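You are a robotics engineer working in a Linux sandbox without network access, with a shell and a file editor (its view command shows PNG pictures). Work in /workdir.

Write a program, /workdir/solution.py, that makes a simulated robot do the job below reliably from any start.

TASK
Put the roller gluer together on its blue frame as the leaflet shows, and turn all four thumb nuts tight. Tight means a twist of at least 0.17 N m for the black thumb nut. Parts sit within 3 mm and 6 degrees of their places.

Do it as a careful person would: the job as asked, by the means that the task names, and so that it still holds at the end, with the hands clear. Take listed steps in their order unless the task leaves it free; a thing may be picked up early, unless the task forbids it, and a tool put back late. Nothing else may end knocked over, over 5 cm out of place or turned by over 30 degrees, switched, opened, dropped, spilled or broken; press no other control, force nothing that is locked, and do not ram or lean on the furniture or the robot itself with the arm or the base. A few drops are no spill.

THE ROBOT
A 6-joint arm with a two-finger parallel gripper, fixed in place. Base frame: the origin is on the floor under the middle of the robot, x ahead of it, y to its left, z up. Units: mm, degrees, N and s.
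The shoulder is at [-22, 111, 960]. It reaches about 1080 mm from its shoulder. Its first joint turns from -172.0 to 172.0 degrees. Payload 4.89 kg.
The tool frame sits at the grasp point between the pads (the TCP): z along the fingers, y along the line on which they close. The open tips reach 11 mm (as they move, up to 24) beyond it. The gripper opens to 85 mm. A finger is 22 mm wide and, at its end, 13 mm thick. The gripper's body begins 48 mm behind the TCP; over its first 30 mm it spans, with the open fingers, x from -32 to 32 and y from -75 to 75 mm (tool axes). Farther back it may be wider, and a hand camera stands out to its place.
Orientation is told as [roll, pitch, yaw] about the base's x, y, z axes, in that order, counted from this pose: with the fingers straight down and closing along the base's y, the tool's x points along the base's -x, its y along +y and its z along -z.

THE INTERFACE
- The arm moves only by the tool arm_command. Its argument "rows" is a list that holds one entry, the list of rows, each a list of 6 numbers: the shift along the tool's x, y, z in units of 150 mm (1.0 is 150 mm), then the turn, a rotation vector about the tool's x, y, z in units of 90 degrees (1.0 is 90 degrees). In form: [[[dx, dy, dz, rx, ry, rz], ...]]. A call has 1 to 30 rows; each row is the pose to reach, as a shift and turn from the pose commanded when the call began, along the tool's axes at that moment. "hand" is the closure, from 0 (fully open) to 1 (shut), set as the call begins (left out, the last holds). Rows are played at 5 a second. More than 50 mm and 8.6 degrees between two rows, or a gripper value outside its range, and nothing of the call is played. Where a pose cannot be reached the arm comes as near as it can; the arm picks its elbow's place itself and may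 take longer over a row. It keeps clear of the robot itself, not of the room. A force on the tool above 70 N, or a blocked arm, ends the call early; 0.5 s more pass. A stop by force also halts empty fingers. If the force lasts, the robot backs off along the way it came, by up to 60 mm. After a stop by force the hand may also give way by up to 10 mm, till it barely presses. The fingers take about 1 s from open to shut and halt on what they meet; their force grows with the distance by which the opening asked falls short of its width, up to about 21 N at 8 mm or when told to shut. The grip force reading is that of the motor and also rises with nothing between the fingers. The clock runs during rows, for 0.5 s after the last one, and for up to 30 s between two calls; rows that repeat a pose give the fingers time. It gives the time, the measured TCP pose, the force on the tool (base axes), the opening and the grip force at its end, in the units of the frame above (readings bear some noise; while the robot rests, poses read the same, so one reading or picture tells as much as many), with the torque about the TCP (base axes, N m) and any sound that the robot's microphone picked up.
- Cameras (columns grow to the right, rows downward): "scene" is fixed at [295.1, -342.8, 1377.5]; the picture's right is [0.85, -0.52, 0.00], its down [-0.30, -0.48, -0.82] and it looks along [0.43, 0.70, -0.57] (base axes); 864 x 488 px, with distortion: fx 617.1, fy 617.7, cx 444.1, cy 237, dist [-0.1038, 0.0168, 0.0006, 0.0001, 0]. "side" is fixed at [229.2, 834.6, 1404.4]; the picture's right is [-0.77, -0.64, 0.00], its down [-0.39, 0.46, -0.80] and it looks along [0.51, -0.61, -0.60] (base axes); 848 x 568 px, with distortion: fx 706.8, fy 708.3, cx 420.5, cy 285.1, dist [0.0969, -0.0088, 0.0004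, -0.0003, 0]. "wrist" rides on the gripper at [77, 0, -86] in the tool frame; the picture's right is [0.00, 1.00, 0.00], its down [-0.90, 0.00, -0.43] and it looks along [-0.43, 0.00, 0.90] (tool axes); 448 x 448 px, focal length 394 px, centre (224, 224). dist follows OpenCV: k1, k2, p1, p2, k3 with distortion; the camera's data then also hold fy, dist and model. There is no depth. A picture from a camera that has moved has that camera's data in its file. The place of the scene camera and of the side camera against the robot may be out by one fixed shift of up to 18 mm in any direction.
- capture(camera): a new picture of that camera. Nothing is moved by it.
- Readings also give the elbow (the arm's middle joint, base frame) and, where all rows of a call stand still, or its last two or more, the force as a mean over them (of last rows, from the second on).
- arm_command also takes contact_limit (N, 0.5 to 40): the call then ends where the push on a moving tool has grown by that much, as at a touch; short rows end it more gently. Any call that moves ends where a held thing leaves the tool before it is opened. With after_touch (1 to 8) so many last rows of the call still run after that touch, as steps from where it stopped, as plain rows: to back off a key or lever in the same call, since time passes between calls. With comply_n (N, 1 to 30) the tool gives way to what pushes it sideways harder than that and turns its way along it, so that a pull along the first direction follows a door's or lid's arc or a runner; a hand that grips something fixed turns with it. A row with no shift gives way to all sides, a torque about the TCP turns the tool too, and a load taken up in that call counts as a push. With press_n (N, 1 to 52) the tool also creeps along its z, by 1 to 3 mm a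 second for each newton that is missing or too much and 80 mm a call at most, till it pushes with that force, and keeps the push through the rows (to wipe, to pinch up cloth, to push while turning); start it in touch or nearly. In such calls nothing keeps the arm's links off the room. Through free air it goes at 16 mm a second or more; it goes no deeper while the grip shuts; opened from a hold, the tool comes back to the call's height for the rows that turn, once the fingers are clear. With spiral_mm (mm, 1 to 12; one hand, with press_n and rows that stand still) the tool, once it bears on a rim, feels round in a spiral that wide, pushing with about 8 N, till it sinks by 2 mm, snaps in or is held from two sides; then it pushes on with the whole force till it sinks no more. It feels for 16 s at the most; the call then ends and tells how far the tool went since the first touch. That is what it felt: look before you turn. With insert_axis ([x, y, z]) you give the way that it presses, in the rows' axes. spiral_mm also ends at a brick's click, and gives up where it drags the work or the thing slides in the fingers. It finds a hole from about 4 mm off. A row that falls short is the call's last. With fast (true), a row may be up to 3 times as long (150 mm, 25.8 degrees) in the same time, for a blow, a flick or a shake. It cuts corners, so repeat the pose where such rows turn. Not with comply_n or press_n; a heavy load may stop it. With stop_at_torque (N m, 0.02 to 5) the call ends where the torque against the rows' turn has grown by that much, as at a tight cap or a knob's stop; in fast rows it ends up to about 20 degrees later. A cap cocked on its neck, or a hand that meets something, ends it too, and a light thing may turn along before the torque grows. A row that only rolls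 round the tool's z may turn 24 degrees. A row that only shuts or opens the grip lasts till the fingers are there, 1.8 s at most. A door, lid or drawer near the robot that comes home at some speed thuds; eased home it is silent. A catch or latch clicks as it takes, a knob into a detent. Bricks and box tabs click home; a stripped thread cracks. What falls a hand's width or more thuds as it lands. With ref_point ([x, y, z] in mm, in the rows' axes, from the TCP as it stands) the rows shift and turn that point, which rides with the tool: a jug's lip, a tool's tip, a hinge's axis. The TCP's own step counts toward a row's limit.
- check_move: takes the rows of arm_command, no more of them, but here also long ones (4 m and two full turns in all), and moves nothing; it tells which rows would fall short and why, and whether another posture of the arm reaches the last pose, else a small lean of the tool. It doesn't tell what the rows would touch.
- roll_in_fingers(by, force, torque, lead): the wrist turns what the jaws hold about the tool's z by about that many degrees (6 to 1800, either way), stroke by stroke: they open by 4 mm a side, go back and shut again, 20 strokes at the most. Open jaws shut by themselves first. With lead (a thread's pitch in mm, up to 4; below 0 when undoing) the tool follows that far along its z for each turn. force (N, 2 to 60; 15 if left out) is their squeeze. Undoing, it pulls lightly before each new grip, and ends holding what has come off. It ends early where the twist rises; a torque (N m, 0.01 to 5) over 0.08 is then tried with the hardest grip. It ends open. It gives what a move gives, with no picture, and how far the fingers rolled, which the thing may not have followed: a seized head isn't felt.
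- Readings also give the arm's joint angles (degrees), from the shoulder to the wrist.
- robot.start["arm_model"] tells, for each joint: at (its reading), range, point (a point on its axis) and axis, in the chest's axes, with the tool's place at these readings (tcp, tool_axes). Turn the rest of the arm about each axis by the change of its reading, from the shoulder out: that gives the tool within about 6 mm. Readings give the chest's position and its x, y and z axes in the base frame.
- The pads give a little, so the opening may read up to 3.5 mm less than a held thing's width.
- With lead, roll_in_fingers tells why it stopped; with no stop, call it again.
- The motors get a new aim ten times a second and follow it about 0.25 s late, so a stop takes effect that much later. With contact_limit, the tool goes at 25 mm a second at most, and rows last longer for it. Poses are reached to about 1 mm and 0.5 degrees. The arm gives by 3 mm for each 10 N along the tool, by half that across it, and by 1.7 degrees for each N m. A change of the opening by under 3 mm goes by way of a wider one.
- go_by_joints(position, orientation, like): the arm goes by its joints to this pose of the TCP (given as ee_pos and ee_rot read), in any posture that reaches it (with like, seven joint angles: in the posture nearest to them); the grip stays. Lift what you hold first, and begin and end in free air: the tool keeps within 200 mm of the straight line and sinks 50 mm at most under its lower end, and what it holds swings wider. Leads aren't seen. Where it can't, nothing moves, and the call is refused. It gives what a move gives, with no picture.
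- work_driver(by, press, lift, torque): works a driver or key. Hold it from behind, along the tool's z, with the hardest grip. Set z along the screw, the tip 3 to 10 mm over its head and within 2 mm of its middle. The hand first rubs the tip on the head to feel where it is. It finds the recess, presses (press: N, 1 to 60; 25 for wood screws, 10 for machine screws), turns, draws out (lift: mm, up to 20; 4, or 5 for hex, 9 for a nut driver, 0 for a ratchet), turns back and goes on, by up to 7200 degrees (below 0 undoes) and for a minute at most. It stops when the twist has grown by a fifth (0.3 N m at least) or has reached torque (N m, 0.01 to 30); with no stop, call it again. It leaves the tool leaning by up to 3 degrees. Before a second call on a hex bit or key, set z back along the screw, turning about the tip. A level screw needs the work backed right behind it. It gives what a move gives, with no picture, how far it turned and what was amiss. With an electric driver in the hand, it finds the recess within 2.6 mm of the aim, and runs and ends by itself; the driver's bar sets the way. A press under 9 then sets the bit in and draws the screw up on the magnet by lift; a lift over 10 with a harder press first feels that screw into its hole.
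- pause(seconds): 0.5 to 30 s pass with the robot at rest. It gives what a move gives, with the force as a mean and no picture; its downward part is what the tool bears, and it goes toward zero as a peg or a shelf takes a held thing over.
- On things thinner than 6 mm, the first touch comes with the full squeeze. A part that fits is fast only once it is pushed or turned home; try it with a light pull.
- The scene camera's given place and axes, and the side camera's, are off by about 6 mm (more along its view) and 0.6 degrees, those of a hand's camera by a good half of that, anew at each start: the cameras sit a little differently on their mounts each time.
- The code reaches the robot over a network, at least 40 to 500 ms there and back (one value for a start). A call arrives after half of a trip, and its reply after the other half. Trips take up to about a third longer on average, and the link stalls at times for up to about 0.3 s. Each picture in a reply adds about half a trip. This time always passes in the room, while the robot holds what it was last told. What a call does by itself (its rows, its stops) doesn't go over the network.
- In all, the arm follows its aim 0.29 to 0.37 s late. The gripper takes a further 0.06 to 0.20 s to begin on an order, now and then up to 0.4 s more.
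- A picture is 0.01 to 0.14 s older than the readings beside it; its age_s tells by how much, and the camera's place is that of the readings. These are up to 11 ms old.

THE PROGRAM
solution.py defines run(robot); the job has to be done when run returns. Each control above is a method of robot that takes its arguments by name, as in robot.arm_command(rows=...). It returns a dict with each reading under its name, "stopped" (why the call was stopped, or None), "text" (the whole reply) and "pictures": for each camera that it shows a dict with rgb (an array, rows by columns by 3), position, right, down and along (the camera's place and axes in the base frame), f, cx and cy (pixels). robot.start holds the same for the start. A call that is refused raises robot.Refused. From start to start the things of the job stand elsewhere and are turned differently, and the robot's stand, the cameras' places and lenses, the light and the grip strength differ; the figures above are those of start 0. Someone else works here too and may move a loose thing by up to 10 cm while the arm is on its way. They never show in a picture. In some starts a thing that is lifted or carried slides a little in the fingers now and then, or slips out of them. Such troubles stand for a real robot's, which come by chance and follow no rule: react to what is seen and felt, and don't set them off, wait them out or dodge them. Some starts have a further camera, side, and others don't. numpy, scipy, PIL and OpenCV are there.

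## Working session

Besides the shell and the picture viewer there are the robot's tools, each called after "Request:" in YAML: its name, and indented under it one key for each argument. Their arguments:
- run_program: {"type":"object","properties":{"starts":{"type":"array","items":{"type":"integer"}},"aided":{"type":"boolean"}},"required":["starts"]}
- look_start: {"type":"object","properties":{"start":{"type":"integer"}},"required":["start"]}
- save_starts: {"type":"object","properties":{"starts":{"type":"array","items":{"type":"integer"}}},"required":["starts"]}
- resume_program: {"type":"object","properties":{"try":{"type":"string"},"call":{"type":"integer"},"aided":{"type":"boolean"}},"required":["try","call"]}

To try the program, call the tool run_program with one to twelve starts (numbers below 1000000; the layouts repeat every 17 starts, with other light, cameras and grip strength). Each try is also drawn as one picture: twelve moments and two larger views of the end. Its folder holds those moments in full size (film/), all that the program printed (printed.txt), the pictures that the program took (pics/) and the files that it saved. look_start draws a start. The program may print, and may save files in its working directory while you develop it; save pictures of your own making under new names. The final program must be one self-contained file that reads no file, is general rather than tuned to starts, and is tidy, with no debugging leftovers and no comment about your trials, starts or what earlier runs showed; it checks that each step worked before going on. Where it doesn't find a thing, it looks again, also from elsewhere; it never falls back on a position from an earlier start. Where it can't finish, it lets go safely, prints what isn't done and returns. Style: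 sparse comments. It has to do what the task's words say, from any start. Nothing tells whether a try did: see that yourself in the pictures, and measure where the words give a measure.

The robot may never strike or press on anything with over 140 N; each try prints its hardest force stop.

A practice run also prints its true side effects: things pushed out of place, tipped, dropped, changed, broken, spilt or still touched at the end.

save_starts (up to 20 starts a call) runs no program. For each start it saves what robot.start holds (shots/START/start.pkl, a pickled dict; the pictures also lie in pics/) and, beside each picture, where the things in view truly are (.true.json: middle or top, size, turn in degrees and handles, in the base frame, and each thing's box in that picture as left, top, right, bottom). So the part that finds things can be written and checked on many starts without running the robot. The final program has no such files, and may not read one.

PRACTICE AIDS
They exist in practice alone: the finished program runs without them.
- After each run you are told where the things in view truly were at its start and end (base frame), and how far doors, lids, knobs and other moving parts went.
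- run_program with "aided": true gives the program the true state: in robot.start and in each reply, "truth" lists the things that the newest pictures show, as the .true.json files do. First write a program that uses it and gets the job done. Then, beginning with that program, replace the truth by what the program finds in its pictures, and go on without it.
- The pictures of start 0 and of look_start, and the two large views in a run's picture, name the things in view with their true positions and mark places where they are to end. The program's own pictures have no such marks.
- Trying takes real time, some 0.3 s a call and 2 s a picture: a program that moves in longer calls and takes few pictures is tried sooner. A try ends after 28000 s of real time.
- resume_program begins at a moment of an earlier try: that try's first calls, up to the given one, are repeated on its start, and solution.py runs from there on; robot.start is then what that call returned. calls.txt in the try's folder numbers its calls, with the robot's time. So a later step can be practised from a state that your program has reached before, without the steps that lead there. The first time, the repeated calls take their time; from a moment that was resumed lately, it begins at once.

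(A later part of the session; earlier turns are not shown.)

```bash
cd /workdir; cat src/a_geom.py src/b_model.py src/c_arm.py
```

```text
"""Puts the roller gluer together on its blue frame and turns its four thumb nuts tight.

The hand's camera finds the frame and the parts by fitting solid models to its pictures. Each part is then
gripped, measured in the fingers, lowered by feel, and looked at in its place before the next is begun.
Lengths are in mm and angles in degrees; poses are 4 x 4 matrices, in the frame's axes once it has been found.
"""
import collections
import contextlib
import copy
import functools
import itertools
import math
import re

import cv2
import numpy as np
from scipy import ndimage
from scipy.spatial.transform import Rotation

X, Y, Z = np.eye(3)
DOWN = np.diag([-1.0, 1.0, -1.0])


# ---------------------------------------------------------------- poses

def turn(axis, degrees):
    return Rotation.from_rotvec(np.asarray(axis, float) * degrees, degrees=True).as_matrix()


def pose(p=(0, 0, 0), R=None):
    T = np.eye(4)
    T[:3, 3] = p
    if R is not None:
        T[:3, :3] = R
    return T


def flat(x, y, z, yaw=0.0):
    return pose((x, y, z), turn(Z, yaw))


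def inv(T):
    return pose(-T[:3, :3].T @ T[:3, 3], T[:3, :3].T)


def apply(T, points):
    return np.asarray(points, float) @ T[:3, :3].T + T[:3, 3]


def shifted(T, by):
    return pose(T[:3, 3] + by, T[:3, :3])


def nudged(T, d):
    """T shifted by d[:3] and turned about its own origin by d[3:] degrees, in the outer axes."""
    return pose(T[:3, 3] + d[:3], turn(d[3:], 1) @ T[:3, :3])


def rotvec(R):
    return Rotation.from_matrix(R).as_rotvec(degrees=True)


def norm(v):
    return math.hypot(*v)


def cross(a, b):
    return np.array([a[1] * b[2] - a[2] * b[1], a[2] * b[0] - a[0] * b[2], a[0] * b[1] - a[1] * b[0]])


def unit(v):
    return np.asarray(v, float) / max(norm(v), 1e-12)


def angle(a, b):
    return math.degrees(math.acos(np.clip(unit(a) @ unit(b), -1, 1)))


def gap(A, B):
    return norm(A[:3, 3] - B[:3, 3]), norm(rotvec(A[:3, :3] @ B[:3, :3].T))


# ---------------------------------------------------------------- solids

class Box:
    def __init__(self, centre, size, paint=None):
        self.c, self.h, self.paint = np.array(centre, float), np.array(size, float) / 2, paint

    def distance(self, p):
        q = np.abs(p - self.c) - self.h
        return np.linalg.norm(np.maximum(q, 0), axis=-1) + np.minimum(q.max(-1), 0)

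    def span(self, o, d):
        middle, half = (self.c[:, None] - o) / d, self.h[:, None] / np.abs(d)
        return (middle - half).max(0), (middle + half).min(0)

    def edges(self, step):
        for k in range(3):
            n = max(2, round(2 * self.h[k] / step))
            for i in (-1, 1):
                for j in (-1, 1):
                    p = np.tile(np.roll([0.0, i, j], k), (n, 1))
                    p[:, k] = (np.arange(n) + 0.5) * 2 / n - 1
                    yield self.c + p * self.h, np.tile(np.eye(3)[k], (n, 1))

    def outline(self, eye, step):
        return []

    def skin(self, step):
        axes = [np.linspace(-1, 1, max(2, math.ceil(2 * h / step) + 1)) for h in self.h]
        g = np.stack(np.meshgrid(*axes), -1).reshape(-1, 3)
        return self.c + g[np.abs(g).max(1) > 0.999] * self.h


class Cyl:
    def __init__(self, centre, axis, diameter, length, paint=None):
        self.c, self.k, self.r, self.l, self.paint = np.array(centre, float), axis, diameter / 2, length / 2, paint
        self.a, self.u, self.v = np.roll(np.eye(3), -axis, 0)

    def distance(self, p):
        p = p - self.c
        a, b = np.hypot(p @ self.u, p @ self.v) - self.r, np.abs(p[..., self.k]) - self.l
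        return np.hypot(np.maximum(a, 0), np.maximum(b, 0)) + np.minimum(np.maximum(a, b), 0)

    def span(self, o, d):
        (oa, ou, ov), (da, du, dv) = ([w[(self.k + i) % 3] for i in range(3)] for w in (o - self.c[:, None], d))
        a, b = du * du + dv * dv, ou * du + ov * dv
        root = a * self.r ** 2 - (ou * dv - ov * du) ** 2
        s, middle, half = np.sqrt(np.maximum(root, 0)), -oa / da, self.l / np.abs(da)
        return np.maximum((-b - s) / a, middle - half), np.where(root > 0, np.minimum((s - b) / a, middle + half), -1e9)

    def ring(self, step):
        t = np.linspace(0, 2 * np.pi, max(12, round(2 * np.pi * self.r / step)), endpoint=False)[:, None] + 0.1
        return np.cos(t) * self.u + np.sin(t) * self.v

    def edges(self, step):
        out = self.ring(step)
        for end in (-1, 1):
            yield self.c + end * self.l * self.a + self.r * out, np.cross(self.a, out)

    def outline(self, eye, step):
        e = eye - self.c
        e = e - (e @ self.a) * self.a
        if norm(e) < 1.2 * self.r:
            return []
        n = max(2, round(2 * self.l / step))
        line = self.c + ((np.arange(n) + 0.5) * 2 / n - 1)[:, None] * self.l * self.a
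        cos = self.r / norm(e)
        side = np.cross(self.a, unit(e)) * math.sqrt(1 - cos * cos)
        return [(line + self.r * (cos * unit(e) + s * side), np.tile(self.a, (n, 1))) for s in (-1, 1)]

    def skin(self, step):
        out = self.ring(step)
        along = np.linspace(-self.l, self.l, max(2, math.ceil(2 * self.l / step) + 1))
        rings = [(t, self.r) for t in along]
        rings += [(t, r) for t in along[[0, -1]] for r in np.arange(self.r - step, 0, -step)]
        return self.c + np.concatenate([t * self.a + r * out for t, r in rings])


class Shape:
    """A union of boxes and cylinders, less some cuts."""

    def __init__(self, solids, cuts=(), step=2.0):
        self.solids, self.cuts, self.step = solids, cuts, step
        found = [(p, t, np.full(len(p), i if i < len(solids) else 0))
                 for i, s in enumerate([*solids, *cuts]) for p, t in s.edges(step)]
        p, t, owner = map(np.concatenate, zip(*found))
        u = np.cross(t, np.where(np.abs(t[:, 2:]) > 0.9, X, Z))
        u = np.where(np.abs(t[:, :1]) + np.abs(t[:, 2:]) < 1e-6, X, u)
        u /= np.linalg.norm(u, axis=1, keepdims=True)
        v = np.cross(t, u)
        filled = sum(self.distance(p + 0.4 * (math.cos(a) * u + math.sin(a) * v)) < 0
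                     for a in (np.arange(8) + 0.5) * np.pi / 4)
        crease = filled % 4 != 0
        self.points, self.tangents, self.owner = p[crease], t[crease], owner[crease]
        skin = np.concatenate([s.skin(4.0) for s in solids])
        self.skin = skin[self.distance(skin) < 0.005]
        self.lo, self.hi = self.skin.min(0), self.skin.max(0)
        self.radius = float(np.linalg.norm(self.skin, axis=1).max())
        self.bounds = Box((self.lo + self.hi) / 2, self.hi - self.lo + 1)
        self.corners = np.stack(np.meshgrid(*zip(self.lo, self.hi)), -1).reshape(-1, 3)

    def distance(self, p):
        d = np.min([s.distance(p) for s in self.solids], 0)
        for cut in self.cuts:
            d = np.maximum(d, -cut.distance(p))
        return d

    def cast(self, o, d):
        """Where rays o + t d first meet the shape (inf for a miss), and which solid they meet."""
        shape = np.broadcast_shapes(o.shape, d.shape)
        o, d = (np.broadcast_to(w, shape).reshape(-1, 3).T.copy() for w in (o, np.where(np.abs(d) < 1e-7, 1e-7, d)))
        depth, which = np.full(d.shape[1], np.inf), np.zeros(d.shape[1], int)
        near, far = self.bounds.span(o, d)
        close = np.flatnonzero(near < far)
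        if len(close):
            o, d, hits = o[:, close], d[:, close], []
            holes = [cut.span(o, d) for cut in self.cuts]
            for solid in self.solids:
                near, far = solid.span(o, d)
                for a, b in holes:
                    near = np.where((a <= near + 1e-6) & (b > near), b, near)
                hits.append(np.where((near < far - 1e-6) & (far > 0), near, np.inf))
            depth[close], which[close] = np.min(hits, 0), np.argmin(hits, 0)
        return depth.reshape(shape[:-1]), which.reshape(shape[:-1])

    def hides(self, eye, p, slack=0.7):
        d = p - eye
        length = np.sqrt(np.einsum("ij,ij->i", d, d))
        return self.cast(eye, d / length[:, None])[0] < length - slack

    def seen_edges(self, eye):
        found = [(self.points, self.tangents, self.owner)]
        for i, solid in enumerate(self.solids):
            found += [(p, t, np.full(len(p), i)) for p, t in solid.outline(eye, self.step)]
        p, t, owner = map(np.concatenate, zip(*found))
        seen = ~self.hides(eye, p) & (self.distance(p) > -0.2)
        return p[seen], t[seen], owner[seen]


# ---------------------------------------------------------------- the kit

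BENCH = 740.0
POST_STUDS = ((52, 19.5), (-52, -19.5))
FEED_STUDS = ((26, -68), (26, -123))


def frame_shape():
    solids = [Box((0, 0, 5.15), (147.2, 88.2, 10.3), "blue"), Box((10.3, -89.7, 5.15), (58.3, 95.2, 10.3), "blue"),
              Box((11, -92.85, 31.8), (45.3, 79.2, 53.5), "blue")]
    for i in (-1, 1):
        solids += [Box((52 * i, 0, 14.3), (11.6, 30, 18.6), "blue"),
                   Box((24.8 * i, 0, 10.8), (2.1, 38.3, 11.7), "blue"),
                   Box((0, 37.8 * i, 10.8), (28.2, 2.1, 11.7), "blue")]
        for j in (-1, 1):
            solids += [Box((52 * i, 19.5 * j, 55.1), (10.8, 12.7, 100.3), "blue"),
                       Cyl((67 * i, 36 * j, 11), 2, 6.8, 3, "pale")]
    solids += [Cyl((x, y, 114.65), 2, 5.85, 29.3, "pale") for x, y in POST_STUDS]
    solids += [Cyl((x, y, 68.3), 2, 5.85, 36.6, "pale") for x, y in FEED_STUDS]
    return Shape(solids, step=3.0)


def cradle_shape():
    walls = [Box((52 * i, 0, 18.5), (12, 109, 37), "wood") for i in (-1, 1)]
    return Shape([Box((0, 0, 2.8), (116, 109, 5.6), "wood"), *walls],
                 [Box((52 * i, 28 * j, 34), (12.02, 12.4, 6.02)) for i in (-1, 1) for j in (-1, 1)], step=3.0)


def bearing_shape(height, paint, notches):
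    flanges = [Box((8.1 * i, 0, 0), (3, 34, height), paint) for i in (-1, 1)]
    cuts = [cut for k in notches for cut in (Cyl((0, 0, height / 2 * k), 0, 10.4, 19.22),
                                             Box((0, 0, (height / 2 + 0.49) * k), (19.22, 10.4, 1)))]
    return Shape([Box((0, 0, 0), (13.2, 24, height), paint), *flanges], cuts, step=1.5)


def roller_shape(diameter, length, paint, handwheel):
    solids = [Cyl((0, 0, 0), 0, diameter, length, paint), Cyl((0, 0, 0), 0, 16, 82, "pale")]
    if handwheel:
        return Shape(solids + [Cyl((9, 0, 0), 0, 10, 144, "pale"), Cyl((84, 0, 0), 0, 41.6, 11.4, "black")])
    return Shape(solids + [Cyl((0, 0, 0), 0, 10, 126, "pale")])


def pan_shape():
    walls = [Box((20.5 * i, 0, 0), (2.4, 69.8, 24), "orange") for i in (-1, 1)]
    ends = [Box((0, 33.6 * i, 0), (43.4, 2.6, 24), "orange") for i in (-1, 1)]
    return Shape([Box((0, 0, -10.6), (41.4, 67.8, 2.8), "orange"), *walls, *ends])


def holes(places, diameter, depth, z=0):
    return [Cyl((x, y, z), 2, diameter, depth + 0.02) for x, y in places]


def tip_reach(width):
    """How far the finger tips stand beyond the TCP."""
    return np.sqrt(57.15 ** 2 - (np.minimum(width, 86) / 2 - 4.9) ** 2) - 32.5


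@functools.lru_cache(None)
def hand_shape(width, whole=True):
    tip, y = tip_reach(width), width / 2
    solids = []
    for i in (-1, 1):
        solids += [Box((0, i * (y + 3.3), tip - 19), (22, 6.6, 38)), Box((0, i * (y + 10), tip - 23), (15, 7, 46)),
                   Box((0, i * (y + 17), tip - 52), (27, 28, 19)), Box((0, i * (y + 7), tip - 48), (39, 13, 18))]
    if whole:
        for i in (-1, 1):
            solids += [Box((0, i * (y + 6.5), tip - 8), (22, 13, 16)),
                       Box((0, i * (y + 31.5), tip - 0.2 * width - 46), (13, 14, 40)),
                       Box((0, i * (min(y, 34) + 25), -50), (27, 38, 30)), Box((0, i * 56, -79), (27, 38, 34))]
        solids += [Box((0, 0, -66), (40, 2 * max(y + 8, 38), 36)), Cyl((0, 0, -66), 2, 64, 36),
                   Cyl((0, 0, -163), 2, 78, 158), Box((79.5, 0, -101.5), (33, 26, 41)),
                   Box((-42, 0, -101.5), (22, 40, 35))]
    return Shape(solids, step=10.0)


class Kind:
    """A sort of part.

    grips: (middle, closing axis, width, half size of the patch that the pads can bear on)
    same: axes about which a half turn changes nothing
    rests: the turns by which it can lie other than upright
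    spin: the axis of a round part
    """

    def __init__(self, name, count, shape, grips, same, rests, spin=None):
        self.name, self.count, self.shape, self.grips, self.spin = name, count, shape, grips, spin
        self.paint = shape.solids[0].paint
        self.same = [np.eye(3)] + [turn(axis, 180) for axis in same]
        self.rests = [np.eye(3)] + [turn(axis, degrees) for axis, degrees in rests]
        body = shape.solids[0].skin(4.0) if spin is X else shape.skin
        self.radius = math.sqrt(np.ptp(body[:, 0]) * np.ptp(body[:, 1]) / math.pi)

    def resting(self, R, x, y):
        return pose((x, y, -(self.shape.skin @ R[2]).min()), R)


def bearing(name, height, paint, notches):
    grips = [((0, 0, 0), X, 19.2, (0, 17, height / 2)), ((0, 0, 0), Y, 34, (9.6, 0, height / 2))]
    both = len(notches) == 2
    return Kind(name, 2, bearing_shape(height, paint, notches), grips, [Z, X, Y] if both else [Z],
                [(X, 90), (Y, 90)] + ([] if both else [(X, 180)]))


def roller(name, diameter, length, paint, handwheel):
    grips = [((0, 0, 0), Y, diameter, (length / 2, 0, 0)),
             ((0, 0, diameter / 4 + 4), X, length, (0, 8, diameter / 4 - 4.5))]
    grips += [((x, 0, 0), Y, 16, (8, 0, 0)) for x in (length / 2 + 14, -length / 2 - 14)]
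    return Kind(name, 1, roller_shape(diameter, length, paint, handwheel), grips, [] if handwheel else [Z], [], spin=X)


FRAME, CRADLE = frame_shape(), cradle_shape()
LOWER = bearing("brass lower bearing", 21, "brass", [1])
MIDDLE = bearing("white middle bearing", 41, "pale", [-1, 1])
TOP = bearing("red top bearing", 21, "red", [-1])
GLUE_ROLLER = roller("brass glue roller", 47.6, 17.4, "brass", True)
PRESS_ROLLER = roller("green press roller", 32, 44, "green", False)
PAN = Kind("orange glue pan", 1, pan_shape(),
           [((0, 0, 0), Y, 70, (22, 0, 12)), ((0, 0, 0), X, 44, (0, 35, 12)),
            *(((20.5 * i, 0, 0), X, 2.6, (0, 32, 12)) for i in (-1, 1)),
            *(((0, 33.5 * i, 0), Y, 2.6, (19, 0, 12)) for i in (-1, 1))],
           same=[Z], rests=[(X, 180), (Y, 90), (X, 90)])
BRIDGE = Kind("silver bridge plate", 1,
              Shape([Box((0, 0, -9), (128, 58, 8), "pale"), Box((0, 0, 3), (39, 11.6, 20), "pale")],
                    holes(POST_STUDS, 7.6, 8, -9)),
              [((0, 0, 4), Y, 11.6, (19.5, 0, 9)), ((0, 0, -9), Y, 58, (64, 0, 4))],
              same=[Z], rests=[(X, 142), (X, 180), (Y, 90)])
FEED = Kind("cream feed plate", 1,
            Shape([Box((0, 0, 0), (58, 102, 10), "pale")], holes(((17, -36), (17, 19)), 7.5, 10)),
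            [((0, 0, 0), X, 58, (0, 51, 5))],
            same=[], rests=[(Y, 180), (X, 90)])
BAR = Kind("purple guide bar", 1,
           Shape([Box((0, 0, 0), (18, 80, 14), "purple")], holes(((0, -27.5), (0, 27.5)), 7.5, 14)),
           [((0, 0, 0), X, 18, (0, 40, 7)), ((0, 0, 0), Z, 14, (9, 40, 0)), ((0, 0, 0), Y, 80, (9, 0, 7))],
           same=[Z, X, Y], rests=[(Y, 90)])
BUFFER = Kind("yellow rubber buffer", 2,
              Shape([Cyl((0, 0, 0), 2, 18, 10, "yellow")], holes([(0, 0)], 7.1, 10), step=1.0),
              [((0, 0, 0), Y, 18, (0, 0, 5))],
              same=[X], rests=[(X, 90)], spin=Z)
NUT = Kind("black thumb nut", 4,
           Shape([Cyl((0, 0, 2.35), 2, 22.8, 11.2, "black"), Cyl((0, 0, -5), 2, 13.5, 6, "brass")],
                 holes([(0, 0)], 6.1, 16), step=1.0),
           [((0, 0, 2.1), Y, 23.5, (0, 0, 5.9))],
           same=[], rests=[(X, 180), (X, 90)], spin=Z)
KINDS = [PRESS_ROLLER, GLUE_ROLLER, PAN, BAR, TOP, BUFFER, LOWER, BRIDGE, FEED, MIDDLE, NUT]

# The leaflet's steps: the part, its place, how far above that it first meets the frame, and how far it may be
# left to slide down by itself.
Step = collections.namedtuple("Step", "kind goal entry slide", defaults=(0,))
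HOVER = 6
STEPS = [Step(PAN, flat(0, 0, 23), 6, 4),
         *(Step(LOWER, flat(x, 0, 34.5), 81.5, 28) for x in (-52, 52)),
         Step(GLUE_ROLLER, flat(0, 0, 45), 66),
         *(Step(MIDDLE, flat(x, 0, 65.5), 60.5) for x in (-52, 52)),
         Step(PRESS_ROLLER, flat(0, 0, 85.2), 25.8),
         *(Step(TOP, flat(x, 0, 96.5), 19.5) for x in (-52, 52)),
         Step(BRIDGE, flat(0, 0, 120), 23),
         *(Step(BUFFER, flat(x, y, 120), 15) for x, y in POST_STUDS),
         *(Step(NUT, flat(x, y, 133), 5) for x, y in POST_STUDS),
         Step(FEED, flat(9, -87, 64), 28.5),
         Step(BAR, flat(26, -95.5, 76), 18.5),
         *(Step(NUT, flat(x, y, 91), 4.5) for x, y in FEED_STUDS)]


class Thing:
    def __init__(self, shape, T, kind=None):
        self.shape, self.T, self.kind = shape, T, kind
        self.fitted, self.tight, self.moves, self.shunned, self.cached = False, False, 0, [], (None, None)

    def relief(self):
        """The lowest corner of the thing's outline in plan, and its heights from there in cells of 1 mm."""
        if self.cached[0] is not self.T:
            plan = apply(self.T, self.shape.skin)[:, :2]
            lo, hi = np.floor(plan.min(0)).astype(int) - 1, np.ceil(plan.max(0)).astype(int) + 2
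            above = np.stack(np.meshgrid(*map(np.arange, lo, hi), [500], indexing="ij"), -1)[:, :, 0]
            depth = self.shape.cast(apply(inv(self.T), above), -self.T[2, :3])[0]
            self.cached = self.T, (lo, np.maximum(500 - depth, 0))
        return self.cached[1]

    def hides(self, eye, p):
        back = inv(self.T)
        return self.shape.hides(apply(back, eye), apply(back, p))


# ---------------------------------------------------------------- the arm

UPPER_ARM, FOREARM, SIDE_OFFSET, WRIST_LINK, HAND_LENGTH = 425.0, 392.0, 134.0, 100.0, 242.0
TIGHTENING_TORQUE, ENOUGH_TORQUE, THREAD_PITCH = 0.25, 0.195, 1.0


def closure(width):
    return float(np.clip(1 - width / 85, 0, 1))


class Arm:
    """Poses are told in the working axes, into which origin takes the base frame."""

    def __init__(self, robot):
        self.robot, start = robot, robot.start
        self.origin, self.mount, self.offsets, self.view = flat(0, 0, -BENCH), GIVEN_MOUNT.copy(), [], None
        first_joint = np.array(start["arm_model"]["point"][0]) @ np.array(start["chest axes"])
        self.shoulder = apply(self.origin, start["chest position"] + first_joint)
        self.barred = []
        self.note(start)

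    def note(self, reply):
        R = Rotation.from_euler("xyz", reply["ee_rot"], degrees=True).as_matrix() @ DOWN
        self.reading = pose(reply["ee_pos"], R)
        self.width, self.stopped, self.text = reply["grip_width"], reply.get("stopped"), reply["text"]
        if "robot's body" in self.text:
            self.barred.append(self.links(self.tool[:3, 3], self.tool[:3, 2])[2] @ self.origin[:3, :3])

    @property
    def tool(self):
        return self.origin @ shifted(self.reading, np.median(self.offsets, 0) if self.offsets else 0)

    @property
    def downward(self):
        return [float(v) for v in -self.tool[2, :3]]

    def rebase(self, F):
        self.origin, self.shoulder = inv(F) @ self.origin, apply(inv(F), self.shoulder)

    def look(self):
        view = View(self.robot.capture(camera="wrist")["pictures"]["wrist"], self.origin, self.mount, self.width)
        self.offsets.append((inv(self.origin) @ view.tool - self.reading)[:3, 3])
        self.view = view
        return view

    def would_show(self, T, points, others):
        view = copy.copy(self.view)
        view.tool = T
        return view.shows(points, others, border=12).mean()

    def links(self, p, z):
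        """For a TCP and tool axis: the arm plane's normal, the last link's direction, and the forearm's end."""
        wrist = p - HAND_LENGTH * z - self.shoulder
        bearing = math.atan2(wrist[1], wrist[0]) - math.asin(SIDE_OFFSET / max(norm(wrist[:2]), SIDE_OFFSET))
        side = np.array([-math.sin(bearing), math.cos(bearing), 0])
        out = unit(cross(z, side))
        return side, out, wrist - WRIST_LINK * out - SIDE_OFFSET * side

    def roll(self, T):
        out = self.links(T[:3, 3], T[:3, 2])[1]
        return math.degrees(math.atan2(T[:3, 0] @ cross(out, T[:3, 2]), -T[:3, 0] @ out))

    def rolled(self, p, z, roll):
        out = self.links(p, z)[1]
        x = turn(z, roll) @ -out
        return pose(p, np.column_stack([x, cross(z, x), z]))

    def slack(self, T):
        return UPPER_ARM + FOREARM - norm(self.links(T[:3, 3], T[:3, 2])[2])

    def reaches(self, T, spare=1.5):
        side, _, end = self.links(T[:3, 3], T[:3, 2])
        clear_of_stand = end @ cross(side, Z) > (170 if end[2] > -70 else 300)
        return (norm(end) < UPPER_ARM + FOREARM - spare and clear_of_stand and T[2, 2] < -0.3
                and abs(self.roll(T)) < 165 and all(norm(end - p @ self.origin[:3, :3].T) > 60 for p in self.barred))

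    def within_reach(self, T):
        return shifted(T, 1.15 * max(1.5 - self.slack(T), 0) * unit((self.shoulder - T[:3, 3]) * (1, 1, 0)))

    def bones(self, T):
        """Points along the middle of the forearm and wrist."""
        side, out, end = self.links(T[:3, 3], T[:3, 2])
        length = min(norm(end), UPPER_ARM + FOREARM)
        ahead = (UPPER_ARM ** 2 - FOREARM ** 2 + length ** 2) / (2 * length)
        elbow = unit(end) * ahead + cross(unit(end), side) * math.sqrt(max(UPPER_ARM ** 2 - ahead ** 2, 0))
        knee = end + SIDE_OFFSET * side
        return self.shoulder + np.concatenate([np.linspace(elbow, end, 13)[5:-1], np.linspace(end - 25 * side, knee, 6),
                                               np.linspace(knee - 10 * out, knee + WRIST_LINK * out, 4)])

    def line(self, A, B, step, swing=7.0):
        """Poses from A to B on a straight line, rolling the way that the last joint allows."""
        r0, r1 = self.roll(A), self.roll(B)
        if gap(A, B)[1] < 3:
            r1 = r0 + (r1 - r0 + 180) % 360 - 180
        n = max(1, math.ceil(max(norm(B[:3, 3] - A[:3, 3]) / step, gap(A, B)[1] / swing, abs(r1 - r0) / swing)))
        while True:
            poses = [self.rolled(A[:3, 3] + (B - A)[:3, 3] * t, unit(A[:3, 2] + (B - A)[:3, 2] * t), r0 + (r1 - r0) * t)
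                     for t in np.arange(1, n + 1) / n]
            if all(gap(a, b)[1] < 8.2 for a, b in zip([A] + poses, poses)) or n > 150:
                return poses
            n += 1 + n // 5

    def play(self, poses, **options):
        """Runs through the poses; False if something ended that early."""
        origin = self.tool
        for i in range(0, len(poses), 30):
            steps = [inv(origin) @ T for T in poses[i:i + 30]]
            rows = [[float(v) for v in np.r_[D[:3, 3] / 150, rotvec(D[:3, :3]) / 90]] for D in steps]
            self.note(self.robot.arm_command(rows=[rows], **options))
            if self.stopped or "out of reach" in self.text:
                return False
            origin = poses[i + len(rows) - 1]
        return True

    def rows(self, path, step):
        """Poses about this far apart along a path."""
        rows, last, before = [], self.tool, self.tool
        for corner in path:
            for T in self.line(before, corner, step / 3, 2.7):
                if gap(last, T)[0] > step or gap(last, T)[1] > 8:
                    rows, last = rows + [before], before
                before = T
            before = corner
        return rows + path[-1:]

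    def move(self, T, step=30.0, rest=1, **options):
        return self.play(self.line(self.tool, T, step) + [T] * rest, **options)

    def twist(self, degrees):
        """Screws a nut down; True once it is tight."""
        self.note(self.robot.roll_in_fingers(by=degrees, torque=TIGHTENING_TORQUE, lead=THREAD_PITCH))
        slipped = re.search(r"at about ([\d.]+) N m", self.text)
        return "rose to the torque" in self.text or bool(slipped) and float(slipped[1]) > ENOUGH_TORQUE

    def feel(self, press, radius):
        """Presses straight down and circles until what is held sinks in."""
        still = [[0.0] * 6] * 2
        self.note(self.robot.arm_command(rows=[still], press_n=press, spiral_mm=radius, insert_axis=self.downward))

    def grip(self, width):
        self.play([self.tool] * 2, hand=closure(width))
```

```bash
cd /workdir; cat src/d_vision.py; cat hook.py; cat dev.py
```

```text
# ---------------------------------------------------------------- seeing

GIVEN_MOUNT = pose((76.8, 0, -86.13), turn((-19.98, -19.98, 88.39), 1))
BENCH_GREEN = np.array([100.0, 121.0, 96.0])
# Each paint's weight, its mean redness, yellowness and brightness, and the lower triangle of its scatter.
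PALETTE = [
    ("bench", 11.27, (-5.5, 3.8, 59.3), (0.5, 0.0, 0.5, -0.2, 0.0, 0.8)),
    ("bench", 0.73, (-5.0, 3.7, 55.2), (1.1, 0.1, 0.8, 0.0, -0.1, 1.7)),
    ("blue", 0.98, (-5.2, -7.9, 52.9), (2.3, 2.0, 1.7, -0.3, -0.1, 2.4)),
    ("blue", 3.02, (-4.4, -7.3, 58.4), (2.4, 2.7, 1.5, 1.1, 0.3, 2.6)),
    ("wood", 2.32, (10.8, 15.5, 60.7), (1.7, 1.1, 1.4, -0.4, 0.1, 2.0)),
    ("wood", 0.68, (9.6, 15.6, 54.3), (3.1, 2.2, 1.5, 0.7, 0.1, 2.0)),
    ("pale", 0.02, (-1.5, 3.3, 56.2), (2.0, 0.1, 1.7, 0.5, 0.0, 1.7)),
    ("pale", 0.72, (1.1, 3.9, 60.0), (1.6, 1.3, 1.6, 0.2, -0.2, 2.7)),
    ("pale", 0.47, (1.3, 4.0, 64.9), (1.4, 1.2, 1.9, -0.1, 0.2, 1.5)),
    ("pale", 0.28, (-0.8, -0.2, 65.9), (1.5, 1.3, 1.9, 0.6, 0.0, 1.3)),
    ("black", 0.2, (1.0, 2.9, 48.7), (2.0, 1.4, 2.0, 0.1, 0.5, 2.0)),
    ("black", 0.8, (1.6, 2.6, 55.2), (1.2, 0.5, 1.2, 1.0, 0.4, 3.0)),
    ("brass", 0.6, (10.8, 27.5, 58.0), (2.5, 2.0, 2.1, -1.2, 0.3, 2.7)),
    ("brass", 0.24, (4.5, 21.6, 52.5), (3.0, 1.1, 4.3, 0.8, -0.3, 1.8)),
    ("brass", 0.16, (0.7, 8.7, 64.5), (2.6, 5.8, 5.0, -0.7, -0.3, 1.7)),
    ("yellow", 0.28, (8.9, 32.0, 57.3), (2.3, 1.5, 2.9, -1.0, 1.1, 2.5)),
    ("yellow", 0.72, (4.9, 27.1, 63.4), (3.1, 3.7, 2.8, -0.5, 0.0, 1.1)),
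    ("orange", 1.0, (22.7, 24.6, 58.0), (5.1, 5.3, 3.0, -0.9, 0.1, 3.4)),
    ("red", 1.0, (33.7, 19.3, 57.3), (6.7, 3.4, 1.1, -0.3, -1.1, 3.7)),
    ("green", 1.0, (-18.5, 10.6, 57.0), (2.6, -0.7, 1.1, 0.2, 0.1, 2.3)),
    ("purple", 1.0, (10.4, -10.0, 59.9), (1.8, -1.3, 1.5, -0.1, 1.0, 2.4)),
]
PAINTS = list(dict.fromkeys(paint for paint, *_ in PALETTE))


def sample(image, uv, how=cv2.INTER_LINEAR):
    flat_uv = uv.reshape(len(uv), -1, 2).astype(np.float32)
    found = cv2.remap(image, flat_uv[..., 0], flat_uv[..., 1], how, borderMode=cv2.BORDER_REPLICATE)
    return found.reshape(uv.shape[:-1] + image.shape[2:])


def balanced(rgb):
    """The picture with its colours scaled so that the bench, where it does not shine, has its usual green."""
    for _ in range(3):
        pixels = rgb[::3, ::3].reshape(-1, 3)
        r, g, b = np.log(pixels + 2).T
        greenish = (g - r > 0.04) & (g - b > 0.02) & (g - r < 0.45)
        if greenish.sum() > 100:
            rgb = rgb * (BENCH_GREEN / np.median(pixels[greenish & (g - r >= np.median((g - r)[greenish]))], 0))
    return rgb.astype(np.float32)


def features(rgb):
    r, g, b = np.moveaxis(np.clip(rgb, 0, 255), -1, 0)
    total = r + g + b + 60
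    return np.array([100 * (r - g) / total, 100 * ((r + g) / 2 - b) / total, 10 * np.log(total)])


def sheen(colour):
    """How the bench's colour strays from the usual one across the picture, as a smooth surface."""
    small = colour[:, 4::8, 4::8] - features(BENCH_GREEN)[:, None, None]
    v, u = np.meshgrid(*(np.linspace(-1, 1, n) for n in small.shape[1:]), indexing="ij")
    terms = np.array([(u ** i * v ** j).ravel() for i in range(5) for j in range(5 - i)]).T
    stray = small.reshape(3, -1).T
    fit = np.zeros_like(stray)
    for scale in (1.5, 1.2, 1.0, 0.8, 0.8):
        weight = np.exp(-(((stray - fit) / (scale, 0.8 * scale, 1.5 * scale)) ** 2).sum(1) / 2)[:, None]
        normal = terms.T @ (weight * terms) + 3 * np.eye(terms.shape[1])
        fit = terms @ np.linalg.solve(normal, terms.T @ (weight * stray))
    fit = np.clip(fit, (-2, -2, -3), (3.6, 2, 3)).T.reshape(small.shape).astype(np.float32)
    return np.array([cv2.resize(plane, colour.shape[:0:-1]) for plane in fit])


class View:
    """A picture and its camera. A hand camera's view follows later changes to its mount."""

    def __init__(self, picture, origin, mount=None, width=85.0):
        self.f = np.array([picture["f"], picture.get("fy", picture["f"])])
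        self.centre = np.array([picture["cx"], picture["cy"]]) - 0.5
        rgb = picture["rgb"]
        if "dist" in picture:
            K = np.array([[self.f[0], 0, self.centre[0]], [0, self.f[1], self.centre[1]], [0, 0, 1]])
            rgb = cv2.undistort(rgb, K, np.array(picture["dist"], float))
        self.rgb = balanced(cv2.GaussianBlur(rgb.astype(np.float32), (0, 0), 0.6))
        self.size = np.array(rgb.shape[1::-1])
        axes = np.column_stack([picture[k] for k in ("right", "down", "along")])
        self.tool = origin @ pose(picture["position"], Rotation.from_matrix(axes).as_matrix()) @ inv(GIVEN_MOUNT)
        self.mount = GIVEN_MOUNT if mount is None else mount
        self.fingers = None if mount is None else hand_shape(round(width), False)

    @property
    def T(self):
        return self.tool @ self.mount

    @property
    def eye(self):
        return self.T[:3, 3]

    def likeness(self):
        """For each paint and pixel, from 0 to 1, how well the paint could explain the pixel."""
        colour = features(self.rgb)
        colour, matt = colour.reshape(3, -1), (colour - sheen(colour)).reshape(3, -1)
        density = np.zeros((len(PAINTS), colour.shape[1]), np.float32)
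        for paint, weight, mean, lower in PALETTE:
            L = np.zeros((3, 3), np.float32)
            L[np.tril_indices(3)] = lower
            z = np.linalg.inv(L) @ ((matt if paint == "bench" else colour) - np.float32(mean)[:, None])
            density[PAINTS.index(paint)] += weight * (1 + (z * z).sum(0) / 6) ** -4.5 / L.diagonal().prod()
        return (density / (0.8 * density + 0.2 * density.sum(0) + 1e-6)).reshape(-1, *self.rgb.shape[:2])

    def project(self, p):
        q = apply(inv(self.T), p)
        return q[..., :2] / np.maximum(q[..., 2:], 1) * self.f + self.centre

    def rays(self, uv):
        d = np.concatenate([(uv - self.centre) / self.f, np.ones_like(uv[..., :1])], -1) @ self.T[:3, :3].T
        return d / np.linalg.norm(d, axis=-1, keepdims=True)

    def at_height(self, uv, z):
        d = self.rays(np.asarray(uv, float))
        return self.eye + d * (z - self.eye[2]) / np.minimum(d[..., 2:], -0.05)

    def shows(self, p, others=(), border=3):
        uv = self.project(p)
        shown = ((uv > border) & (uv < self.size - 1 - border)).all(1)
        if not shown.any():
            return shown
        eye, middle = self.eye, p[shown].mean(0)
        way, spread = unit(middle - eye), np.linalg.norm(p[shown] - middle, axis=1).max()
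        for thing in [Thing(self.fingers, self.tool), *others] if self.fingers else others:
            to = thing.T[:3, 3] - eye
            if to @ to - (to @ way) ** 2 < (thing.shape.radius + spread) ** 2 and shown.any():
                shown[shown] = ~thing.hides(eye, p[shown])
        return shown

    def nearest_edges(self, uv, n, reach):
        """For each pixel, the way along n to the likeliest edge within reach, and that edge's contrast."""
        step = 0.25 if reach < 3 else 0.5
        half = round(0.75 / step + 0.1)
        s = np.arange(-reach - 1, reach + 1.01, step)
        line, along = uv[:, None] + s[:, None] * n[:, None], (n[:, ::-1] * [1, -1])[:, None]
        profile = sum(sample(self.rgb, line + k * along, cv2.INTER_CUBIC) for k in (-1, 0, 1)) / 3
        g, s = np.linalg.norm(profile[:, 2 * half:] - profile[:, :-2 * half], axis=2), s[half:-half]
        a, b, c = g[:, :-2], g[:, 1:-1], g[:, 2:]
        peaks = b * (b >= a) * (b >= c)
        i, j = np.arange(len(g)), (np.minimum(peaks, 40) ** 0.5 * np.exp(-(s[1:-1] / reach) ** 2)).argmax(1)
        a, b, c = a[i, j], b[i, j], c[i, j]
        return s[j + 1] + step * np.clip(0.5 * (a - c) / np.minimum(a - 2 * b + c, -1e-6), -1, 1), peaks[i, j]


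class Edges:
    """How far a shape's edges lie from those in a view, and how that changes with its pose and the camera's."""

    def __init__(self, view, shape, T, reach, others=()):
        p, t, _ = shape.seen_edges(apply(inv(T), view.eye))
        p, t = apply(T, p), t @ T[:3, :3].T
        uv = view.project(p)
        along = view.project(p + t) - uv
        length = np.linalg.norm(along, axis=1)
        keep = view.shows(p, others) & (length > 0.35 * view.f[0] / norm(T[:3, 3] - view.eye))
        p, uv, n = p[keep], uv[keep], (along[keep] / length[keep, None])[:, ::-1] * [1, -1]
        self.count = len(p)
        self.off, contrast = view.nearest_edges(uv, n, reach) if len(p) else np.zeros((2, 0))
        self.weight = np.clip(contrast / 30, 0, 1) ** 2 * (contrast > 7)
        self.found = int(((contrast > 9) & (np.abs(self.off) < 1.2)).sum())
        q = apply(inv(view.T), p)
        g = np.column_stack([n, -(n * q[:, :2]).sum(1) / q[:, 2]]) * view.f[0] / q[:, 2:]
        outer = g @ view.T[:3, :3].T
        self.by_pose = np.column_stack([outer, np.radians(np.cross(p - T[:3, 3], outer))])
        self.by_camera = -np.column_stack([g, np.radians(np.cross(q, g))])


def solve(J, off, weight, scale, prior, drift):
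    """A robust least-squares step; prior is the information that pulls the earlier drift back."""
    step = np.zeros(J.shape[1])
    for _ in range(5):
        w = weight / (1 + ((off - J @ step) / scale) ** 2)
        step = np.linalg.solve(J.T @ (J * w[:, None]) + prior, J.T @ (w * off) - prior @ drift)
    return step


def leeway(shift, swing, axes=np.eye(3)):
    """How far a pose may be out, along and about the given axes."""
    return np.kron(np.eye(2), axes) * np.r_[np.broadcast_to(shift, 3), np.broadcast_to(swing, 3)]


def refine(shape, T, views, spread, others=(), reaches=(4, 3, 2, 1.5)):
    """Fits a pose to edges; also returns how many edge points were found and how many looked for."""
    prior, drift = np.linalg.inv(spread @ spread.T + 1e-4 * np.eye(6)), np.zeros(6)
    for reach in reaches:
        seen = [Edges(view, shape, T, reach, others) for view in views]
        J, off, weight = map(np.concatenate, zip(*((e.by_pose, e.off, e.weight) for e in seen)))
        step = solve(J, off, weight, max(0.4, reach / 4), prior, drift)
        T, drift = nudged(T, step), drift + step
    return T, sum(e.found for e in seen), sum(e.count for e in seen)


def calibrate(mount, F, views, reaches):
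    """Corrects the camera's mount from views of the frame; returns the frame's pose and the share of edges found."""
    prior = np.diag(np.array([9, 9, 9, 0.01, 0.01, 9, 5, 5, 5, 1, 1, 1]) ** -2.0)
    for reach in reaches:
        seen = [Edges(view, FRAME, F, reach) for view in views]
        J, K, off, weight = map(np.concatenate, zip(*((e.by_pose, e.by_camera, e.off, e.weight) for e in seen)))
        step = solve(np.hstack([J, K]), off, weight, max(0.4, reach / 4), prior, np.zeros(12))
        F = nudged(F, step[:6])
        mount[:] = mount @ pose(step[6:9], turn(step[9:], 1))
    return F, sum(e.found for e in seen) / max(sum(e.count for e in seen), 1)


class Stencil:
    """The points of a shape that a view shows, with a halo round them, to score nearby poses by colour."""

    def __init__(self, view, shape, T, others=(), cells=26):
        self.view, eye = view, apply(inv(T), view.eye)

        def rays(uv):
            return view.rays(uv) @ T[:3, :3]

        box = np.clip(view.project(apply(T, shape.corners)), -100, view.size + 100)
        pitch = max(1.0, math.sqrt(np.prod(np.ptp(box, axis=0))) / cells)
        axes = [np.arange(a - pitch, b + pitch + 1, pitch) for a, b in zip(box.min(0), box.max(0))]
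        grid = np.stack(np.meshgrid(*axes), -1)
        depth, solid = shape.cast(eye, rays(grid))
        away, nearest = ndimage.distance_transform_edt(~np.isfinite(depth), return_indices=True)
        body, rim = np.nonzero(np.isfinite(depth)), tuple(nearest[:, away == 1])
        # The halo lies a few pixels beyond the outline, which is found by stepping outward from the rim's cells.
        steps = np.arange(0.5, pitch + 6)
        outward = grid[rim][:, None] + steps[:, None] * (grid[away == 1] - grid[rim])[:, None] / pitch
        clear = np.cumsum(~np.isfinite(shape.cast(eye, rays(outward))[0]), 1)
        i, j = np.nonzero(np.isin(clear, (3, 5)) & (np.diff(clear, prepend=0) > 0) & np.isfinite(depth[rim])[:, None])
        uv = np.concatenate([grid[body], outward[i, j]])
        depth, solid = (np.concatenate([found[body], found[rim][i]]) for found in (depth, solid))
        points, inside = eye + rays(uv) * depth[:, None], np.arange(len(uv)) < len(body[0])
        shown = view.shows(apply(T, points), others, border=1)
        self.share = (shown & inside).sum() / max(inside.sum(), 1)
        self.points, self.inside = points[shown], inside[shown]
        self.paints = np.array([PAINTS.index(s.paint) for s in shape.solids])[solid[shown]]
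        self.weights = np.where(self.inside, 1 / max(self.inside.sum(), 1), -1 / max((~self.inside).sum(), 1))

    def values(self, poses, paints):
        view, M = self.view, (inv(self.view.T) @ poses).astype(np.float32)
        x, y, z = (M[:, :3, :3] @ self.points.T.astype(np.float32) + M[:, :3, 3:]).transpose(1, 0, 2)
        u, v = (np.clip((w / z * float(view.f[i]) + float(view.centre[i] + 0.5)).astype(int), 0, view.size[i] - 1)
                for i, w in enumerate((x, y)))
        return view.likeness.take((paints * view.size[1] + v) * view.size[0] + u)

    def score(self, poses):
        return self.values(poses, self.paints) @ self.weights

    def ground(self, T, others):
        """For each point of the halo, whether it shows the bench or a known thing."""
        halo = apply(T, self.points[~self.inside])
        known = ~self.view.shows(self.view.eye + 3 * (halo - self.view.eye), others, border=0)
        return known | (self.values(T[None], 0)[0, ~self.inside] > 0.3)


def scattered(T, d):
    poses = np.tile(T, (len(d), 1, 1))
    poses[:, :3, :3] = Rotation.from_rotvec(d[:, 3:], degrees=True).as_matrix() @ T[:3, :3]
    poses[:, :3, 3] += d[:, :3]
    return poses


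def colour_score(stencils, poses):
    return sum(s.share * s.score(poses) for s in stencils) / max(sum(s.share for s in stencils), 0.3)


def search(shape, T, views, spread, others=(), rounds=3):
    """Fits a pose by colour, from further off than edges allow."""
    rng = np.random.default_rng(0)
    for _ in range(rounds):
        stencils = [Stencil(view, shape, T, others) for view in views]
        mean, width = np.zeros(spread.shape[1]), 1.0
        for _ in range(3):
            d = mean + width * rng.normal(size=(90, len(mean)))
            d[0] = mean
            scores = colour_score(stencils, scattered(T, d @ spread.T))
            best = d[np.argsort(-scores)[:10]]
            mean, width = best.mean(0), best.std(0) + 0.15 * width
        T, spread = nudged(T, spread @ mean), 0.5 * spread
    return T, scores.max()


def scan(shape, view, poses, reach, others=()):
    """Slides each pose about by up to reach, and returns them with their scores, best first."""
    steps = np.linspace(-reach, reach, 9)
    d = np.array([(x, y, 0, 0, 0, 0) for x in steps for y in steps])
    found = []
    for T in poses:
        moved = scattered(T, d)
        scores = colour_score([Stencil(view, shape, T, others, cells=20)], moved)
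        found.append((scores.max(), moved[scores.argmax()]))
    return sorted(found, key=lambda item: -item[0])


def calibrate_roughly(mount, F, views):
    """Shifts the camera's mount until the views agree on where the frame's colour is; returns the frame's pose."""
    fits = [search(FRAME, F, [view], leeway(8, (0, 0, 3)))[0] for view in views]
    J = np.vstack([np.hstack([np.eye(3), -view.T[:3, :3]]) for view in views] + [np.diag([0, 0, 1, 0.1, 0.1, 0.1])])
    found = np.linalg.lstsq(J, np.concatenate([T[:3, 3] for T in fits] + [np.zeros(6)]), rcond=None)[0]
    mount[:] = mount @ pose(found[3:])
    return pose(found[:3], fits[0][:3, :3])


def blobs(view, paint, radius, height):
    """Places at this height where the view shows a patch of the paint of about this radius, each with its contrast."""
    small = [cv2.resize(view.likeness[PAINTS.index(p)], None, fx=0.25, fy=0.25, interpolation=cv2.INTER_AREA)
             for p in (paint, "bench", "blue", "wood")]
    r = 0.25 * radius * view.f[0] / norm(view.at_height(view.centre, height) - view.eye)
    response = cv2.GaussianBlur(small[0], (0, 0), 0.6 * r) - cv2.GaussianBlur(small[0], (0, 0), 1.5 * r)
    response *= 0.2 + cv2.GaussianBlur(np.minimum(sum(small[1:]), 1), (0, 0), 1.5 * r)
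    v, u = np.nonzero((response == ndimage.maximum_filter(response, 2 * round(r / 2) + 3)) & (response > 0.06))
    return list(zip(response[v, u], view.at_height(np.column_stack([u, v]) * 4 + 1.5, height)))
# development hook: logging, overlays, state for resume
import pickle, os, time
from PIL import Image
np.set_printoptions(suppress=True, precision=2, linewidth=200)
RESUME = None; LIMIT = [3600]
LOG = open('log.txt', 'w')
TRUTH = [None]; CALLS = [0]; T0 = time.time(); NV = [0]
def log(*a):
    print(f'[{CALLS[0]} {time.time()-T0:.0f}s]', *a, file=LOG, flush=True)
class Spy:
    def __init__(s, r): s._r = r; s.start = r.start; s.Refused = r.Refused
    def __getattr__(s, k):
        f = getattr(s._r, k)
        def g(**kw):
            CALLS[0] += 1
            if time.time() - T0 > LIMIT[0]: LIMIT[0] = 1e9; raise Unfinished('DEV TIME LIMIT')
            r = f(**kw)
            if r.get('truth'): TRUTH[0] = r['truth']
            if k not in ('capture', 'pause') and (r.get('stopped') and 'as was asked' not in r['stopped'] or k != 'arm_command' or 'spiral_mm' in kw or 'reach' in r['text'] or 'sound' in r['text'].lower() or 'heard' in r['text'].lower()):
                log('  ', k, {a: b for a, b in kw.items() if a != 'rows'}, '->', ' | '.join(l for l in r['text'].split('\n') if not l.startswith(('clock','ee_','joint','elbow','chest','contact_f','ft_','grip_w','grasp_f')))[:500])
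            return r
        return g
def brief(v):
    if isinstance(v, Thing): return f'<{v.kind.name} {v.T[:3,3].round(1)}>'
    if isinstance(v, Step): return f'<step {v.kind.name} {v.goal[:3,3]}>'
    if isinstance(v, Plan): return f'<plan c{v.cost:.0f} w{v.width:.0f}/{v.opening:.0f} G{v.G[:3,3].round(0)} t{tilt(v.G):.0f}{"" if v.direct else " ASIDE"}>'
    if isinstance(v, Seat): return f'<seat c{v.cost:.0f} up{v.above:.1f}>'
    if isinstance(v, (bool, np.bool_, int, float, str)) or v is None: return str(v)
    return '.'
def trace(cls, name):
    f = getattr(cls, name)
    def g(self, *a, **k):
        log(name, *map(brief, a))
        try: r = f(self, *a, **k)
        except Exception as e:
            log('  !!', name, type(e).__name__, e); raise
        if r is not None: log('  =', name, brief(r))
        return r
    setattr(cls, name, g)
for n in 'take close_in lay_down set_aside uncover insert lower recover start_thread tighten seek drag centre_roller second_view withdraw'.split():
    if hasattr(Job, n): trace(Job, n)
trace(Bench, 'lose')
_confirm = Bench.confirm
def confirm(self, thing, a, b):
    n = len(self.things); log('confirm', brief(thing), a.n, b.n); _confirm(self, thing, a, b)
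    log('   kept' if len(self.things) == n else '   dropped', brief(self.things[-1]) + f' up{self.things[-1].T[2,:3].round(2)}' if len(self.things) == n else '')
Bench.confirm = confirm
_look = Arm.look
def look(self):
    v = _look(self); NV[0] += 1; v.n = NV[0]; v.call = CALLS[0]
    return v
Arm.look = look
def overlay(view, shape, T, name):
    K = 2; im = cv2.resize(np.clip(view.rgb, 0, 255).astype('u1'), None, fx=K, fy=K, interpolation=cv2.INTER_CUBIC)
    p = apply(T, shape.seen_edges(apply(inv(T), view.eye))[0]); p = p[view.shows(p)]
    for u in (view.project(p) + .5) * K - .5: cv2.circle(im, (int(round(u[0])), int(round(u[1]))), 0, (255, 0, 255), -1)
    Image.fromarray(im).save(name, quality=92)
LAST = []
_S = Sighting.__init__
def S(self, *a, **k):
    _S(self, *a, **k); LAST.append(self)
Sighting.__init__ = S
def q(): return ' '.join(f'({s.colour:.2f} {s.edges:.2f} {s.ground:.2f} sh{s.share:.1f})' for s in LAST)
def dump(job): return dict(things=[(t.kind and t.kind.name, t.T, t.fitted) for t in job.bench.things], held=job.held and job.bench.things.index(job.held), hold=job.hold)
JOB = [None]
def keep(view, what, **k):
    pickle.dump(dict(rgb=view.rgb.astype('f2'), tool=view.tool, mount=view.mount, width=JOB[0].arm.width, what=what, truth=TRUTH[0], **dump(JOB[0]), **k), open(f'v{view.n:03d}_{what}.pkl', 'wb'))
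_vo = Job.view_of
def view_of(self, *a, **k):
    v = _vo(self, *a, **k); keep(v, 'seek'); log('   view', v.n, np.array(a[0]).round(), 'missing', [k.name for k in self.bench.missing()]); return v
Job.view_of = view_of
_stock = Bench.stock
def stock(self, views, fresh, tumbled=False):
    old = list(self.things); _stock(self, views, fresh, tumbled); new = [t for t in self.things if t not in old]
    if len(old) > 2 and new: log('   found', tumbled, *[brief(t) + f' up{t.T[2,:3].round(2)}' for t in new])
Bench.stock = stock
_accept = Job.accept
def accept(self, step, thing):
    T = thing.T; r = _accept(self, step, thing)
    if r or gap(T, step.goal)[0] < 30: log('ACCEPT' if r else 'REJECT', len(self.done), step.kind.name, (T - step.goal)[:3, 3])
    return r
Job.accept = accept
_follow = Bench.follow
def follow(self, thing, views, *a, **k):
    LAST.clear(); T = thing.T
    if len(views) == 1: keep(views[0], 'follow', index=self.things.index(thing))
    r = _follow(self, thing, views, *a, **k)
    log('   follow', [v.n for v in views], thing.kind.name, r, q(), 'd', (thing.T - T)[:3, 3], rotvec(thing.T[:3, :3] @ T[:3, :3].T).round(1))
    overlay(views[-1], thing.shape, thing.T, f'o{views[-1].n:03d}.jpg')
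    return r
Bench.follow = follow
_held = Job.sight_held
def held(self, view):
    LAST.clear(); H = self.hold; keep(view, 'held'); r = _held(self, view)
    F, a, b = refine(FRAME, np.eye(4), [view], leeway((1, 1, .1), .05), self.bench.things[1:])
    log('   held', view.n, r, q(), 'd', (self.hold - H)[:3, 3], rotvec(self.hold[:3, :3] @ H[:3, :3].T).round(1), 'w', self.arm.width, 'frame', F[:3, 3], a, b)
    overlay(view, self.held.shape, view.tool @ self.hold, f'o{view.n:03d}.jpg')
    return r
Job.sight_held = held
_note = Arm.note
def note(self, reply):
    _note(self, reply); self.force = self.origin[:3, :3] @ reply["contact_force"]
Arm.note = note
_play = Arm.play
def play(self, poses, **k):
    r = _play(self, poses, **k); T = poses[-1]
    if 'contact_limit' in k or 'press_n' in k or not r: log('      play', r, 'to', T[:3, 3], 'err', (self.tool - T)[:3, 3], f'{gap(self.tool, T)[1]:.2f} f', self.force.round(1))
    return r
Arm.play = play
PROBE = False
_lower = Job.lower
def lower(self, step, place, above):
    r = _lower(self, step, place, above); arm = self.arm
    log('      at', (arm.tool @ self.hold - place)[:3, 3], 'shift', (place - step.goal)[:3, 3])
    if r and PROBE and step.kind is not NUT:
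        A = arm.tool; B = raised(A, 2); out = []
        for d in ((1.5, 0, 0), (-1.5, 0, 0), (0, 1.5, 0), (0, -1.5, 0)):
            arm.play([raised(B, 1.5), shifted(B, d), shifted(B, d)]); arm.note(self.robot.pause(seconds=.5))
            out.append(f'{(arm.tool @ self.hold - place)[:2, 3]} f{arm.force[:2].round(1)}')
        log('      probe', *out); arm.play([raised(B, 2), A, A], contact_limit=5)
    return r
Job.lower = lower
def save_state(job):
    a = job.arm
    pickle.dump(dict(dump(job), bare=job.bench.bare, covered=job.bench.covered, foreign=job.bench.foreign, done=len(job.done), grip_width=job.grip_width,
                     arm=(a.origin, a.mount, a.offsets, a.shoulder), nv=NV[0]), open(f'state{CALLS[0]:04d}.pkl', 'wb'))
def load_state(job, path):
    d = pickle.load(open(path, 'rb')); K = {k.name: k for k in KINDS}; b, a = job.bench, job.arm
    for n, T, fitted in d['things'][1:]:
        b.things.append(Thing(K[n].shape if n else CRADLE, T, K.get(n))); b.things[-1].fitted = fitted
    b.bare, b.covered, b.foreign, job.done, job.grip_width, job.hold = d['bare'], d['covered'], d['foreign'], STEPS[:d['done']], d['grip_width'], d['hold']
    job.held = b.things[d['held']] if d['held'] else None
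    a.origin, a.mount, a.offsets, a.shoulder = d['arm']; NV[0] = d['nv']; CALLS[0] = int(path[-8:-4])
for n in ('fetch', 'insert'):
    def wrap(f):
        def g(self, *a):
            save_state(self); return f(self, *a)
        return g
    setattr(Job, n, wrap(getattr(Job, n)))
_survey = Job.survey
def survey(self):
    JOB[0] = self
    if RESUME:
        load_state(self, RESUME); self.arm.note(self.robot.pause(seconds=.5)); self.arm.look(); return
    _survey(self); pickle.dump(self.robot.start.get('truth'), open('truth0.pkl', 'wb')); log('survey', len(self.bench.things), 'missing', [k.name for k in self.bench.missing()], 'mount', self.arm.mount[:3, 3], 'origin', inv(self.arm.origin)[:3, 3])
Job.survey = survey
_run = run
def run(robot):
    r = Spy(robot)
    if RESUME: r.start = dict(pickle.load(open('/workdir/shots/0/start.pkl', 'rb')), **robot.start)
    try: _run(r)
    except Exception:
        import traceback; log(traceback.format_exc()); raise
    log('END done', len(JOB[0].done)); import resource; print('done', len(JOB[0].done), 'calls', CALLS[0], f'{time.time()-T0:.0f}s', 'MB', resource.getrusage(resource.RUSAGE_SELF).ru_maxrss // 1024, 'cpu', round(time.process_time()))
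_work = Job.work
def work(self):
    try: _work(self)
    except Unfinished: raise
    except Exception:
        import traceback; log(traceback.format_exc()); raise
Job.work = work
# dev helpers: `from dev import *` gives the whole program plus drawing tools
import build, ld, pickle, time, json, glob
from tools import sheet
open('/tmp/_sol.py','w').write(build.source())
exec(compile(build.source(),'/tmp/_sol.py','exec'))
np.set_printoptions(suppress=True,precision=2,linewidth=200)
def draw(view,things,K=2,col=(255,0,255),im=None,crop=None):
    if im is None: im=cv2.resize(np.clip(view.rgb,0,255).astype('u1'),None,fx=K,fy=K,interpolation=cv2.INTER_CUBIC)
    for th in things:
        p=apply(th.T,th.shape.seen_edges(apply(inv(th.T),view.eye))[0])
        p=p[apply(inv(view.T),p)[:,2]>5]
        for u in (view.project(p)+.5)*K-.5:
            if abs(u).max()<5000: cv2.circle(im,(int(round(u[0])),int(round(u[1]))),1 if K>2 else 0,col,-1)
    if crop is not None:
        c=((view.project(crop[0])+.5)*K).astype(int); h=int(crop[1]*K); im=np.pad(im,((h,h),(h,h),(0,0))); c=np.clip(c,0,im.shape[0]-2*h); im=im[c[1]:c[1]+2*h,c[0]:c[0]+2*h]
    return im
KN={k.name:k for k in KINDS}
def load_view(path):
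    d=pickle.load(open(path,'rb')); v=View.__new__(View)
    v.rgb=balanced(d['rgb'].astype('f4')); v.f=np.array([394.2,394.2]); v.centre=np.array([223.5,223.5]); v.size=np.array([448,448])
    v.tool,v.mount,v.fingers=d['tool'],d['mount'],hand_shape(round(d['width']),False)
    th=[Thing(FRAME if i==0 else KN[n].shape if n else CRADLE,T,KN.get(n)) for i,(n,T,f) in enumerate(d['things'])]
    for t,(n,T,f) in zip(th,d['things']): t.fitted=f
    return v,th,d
```

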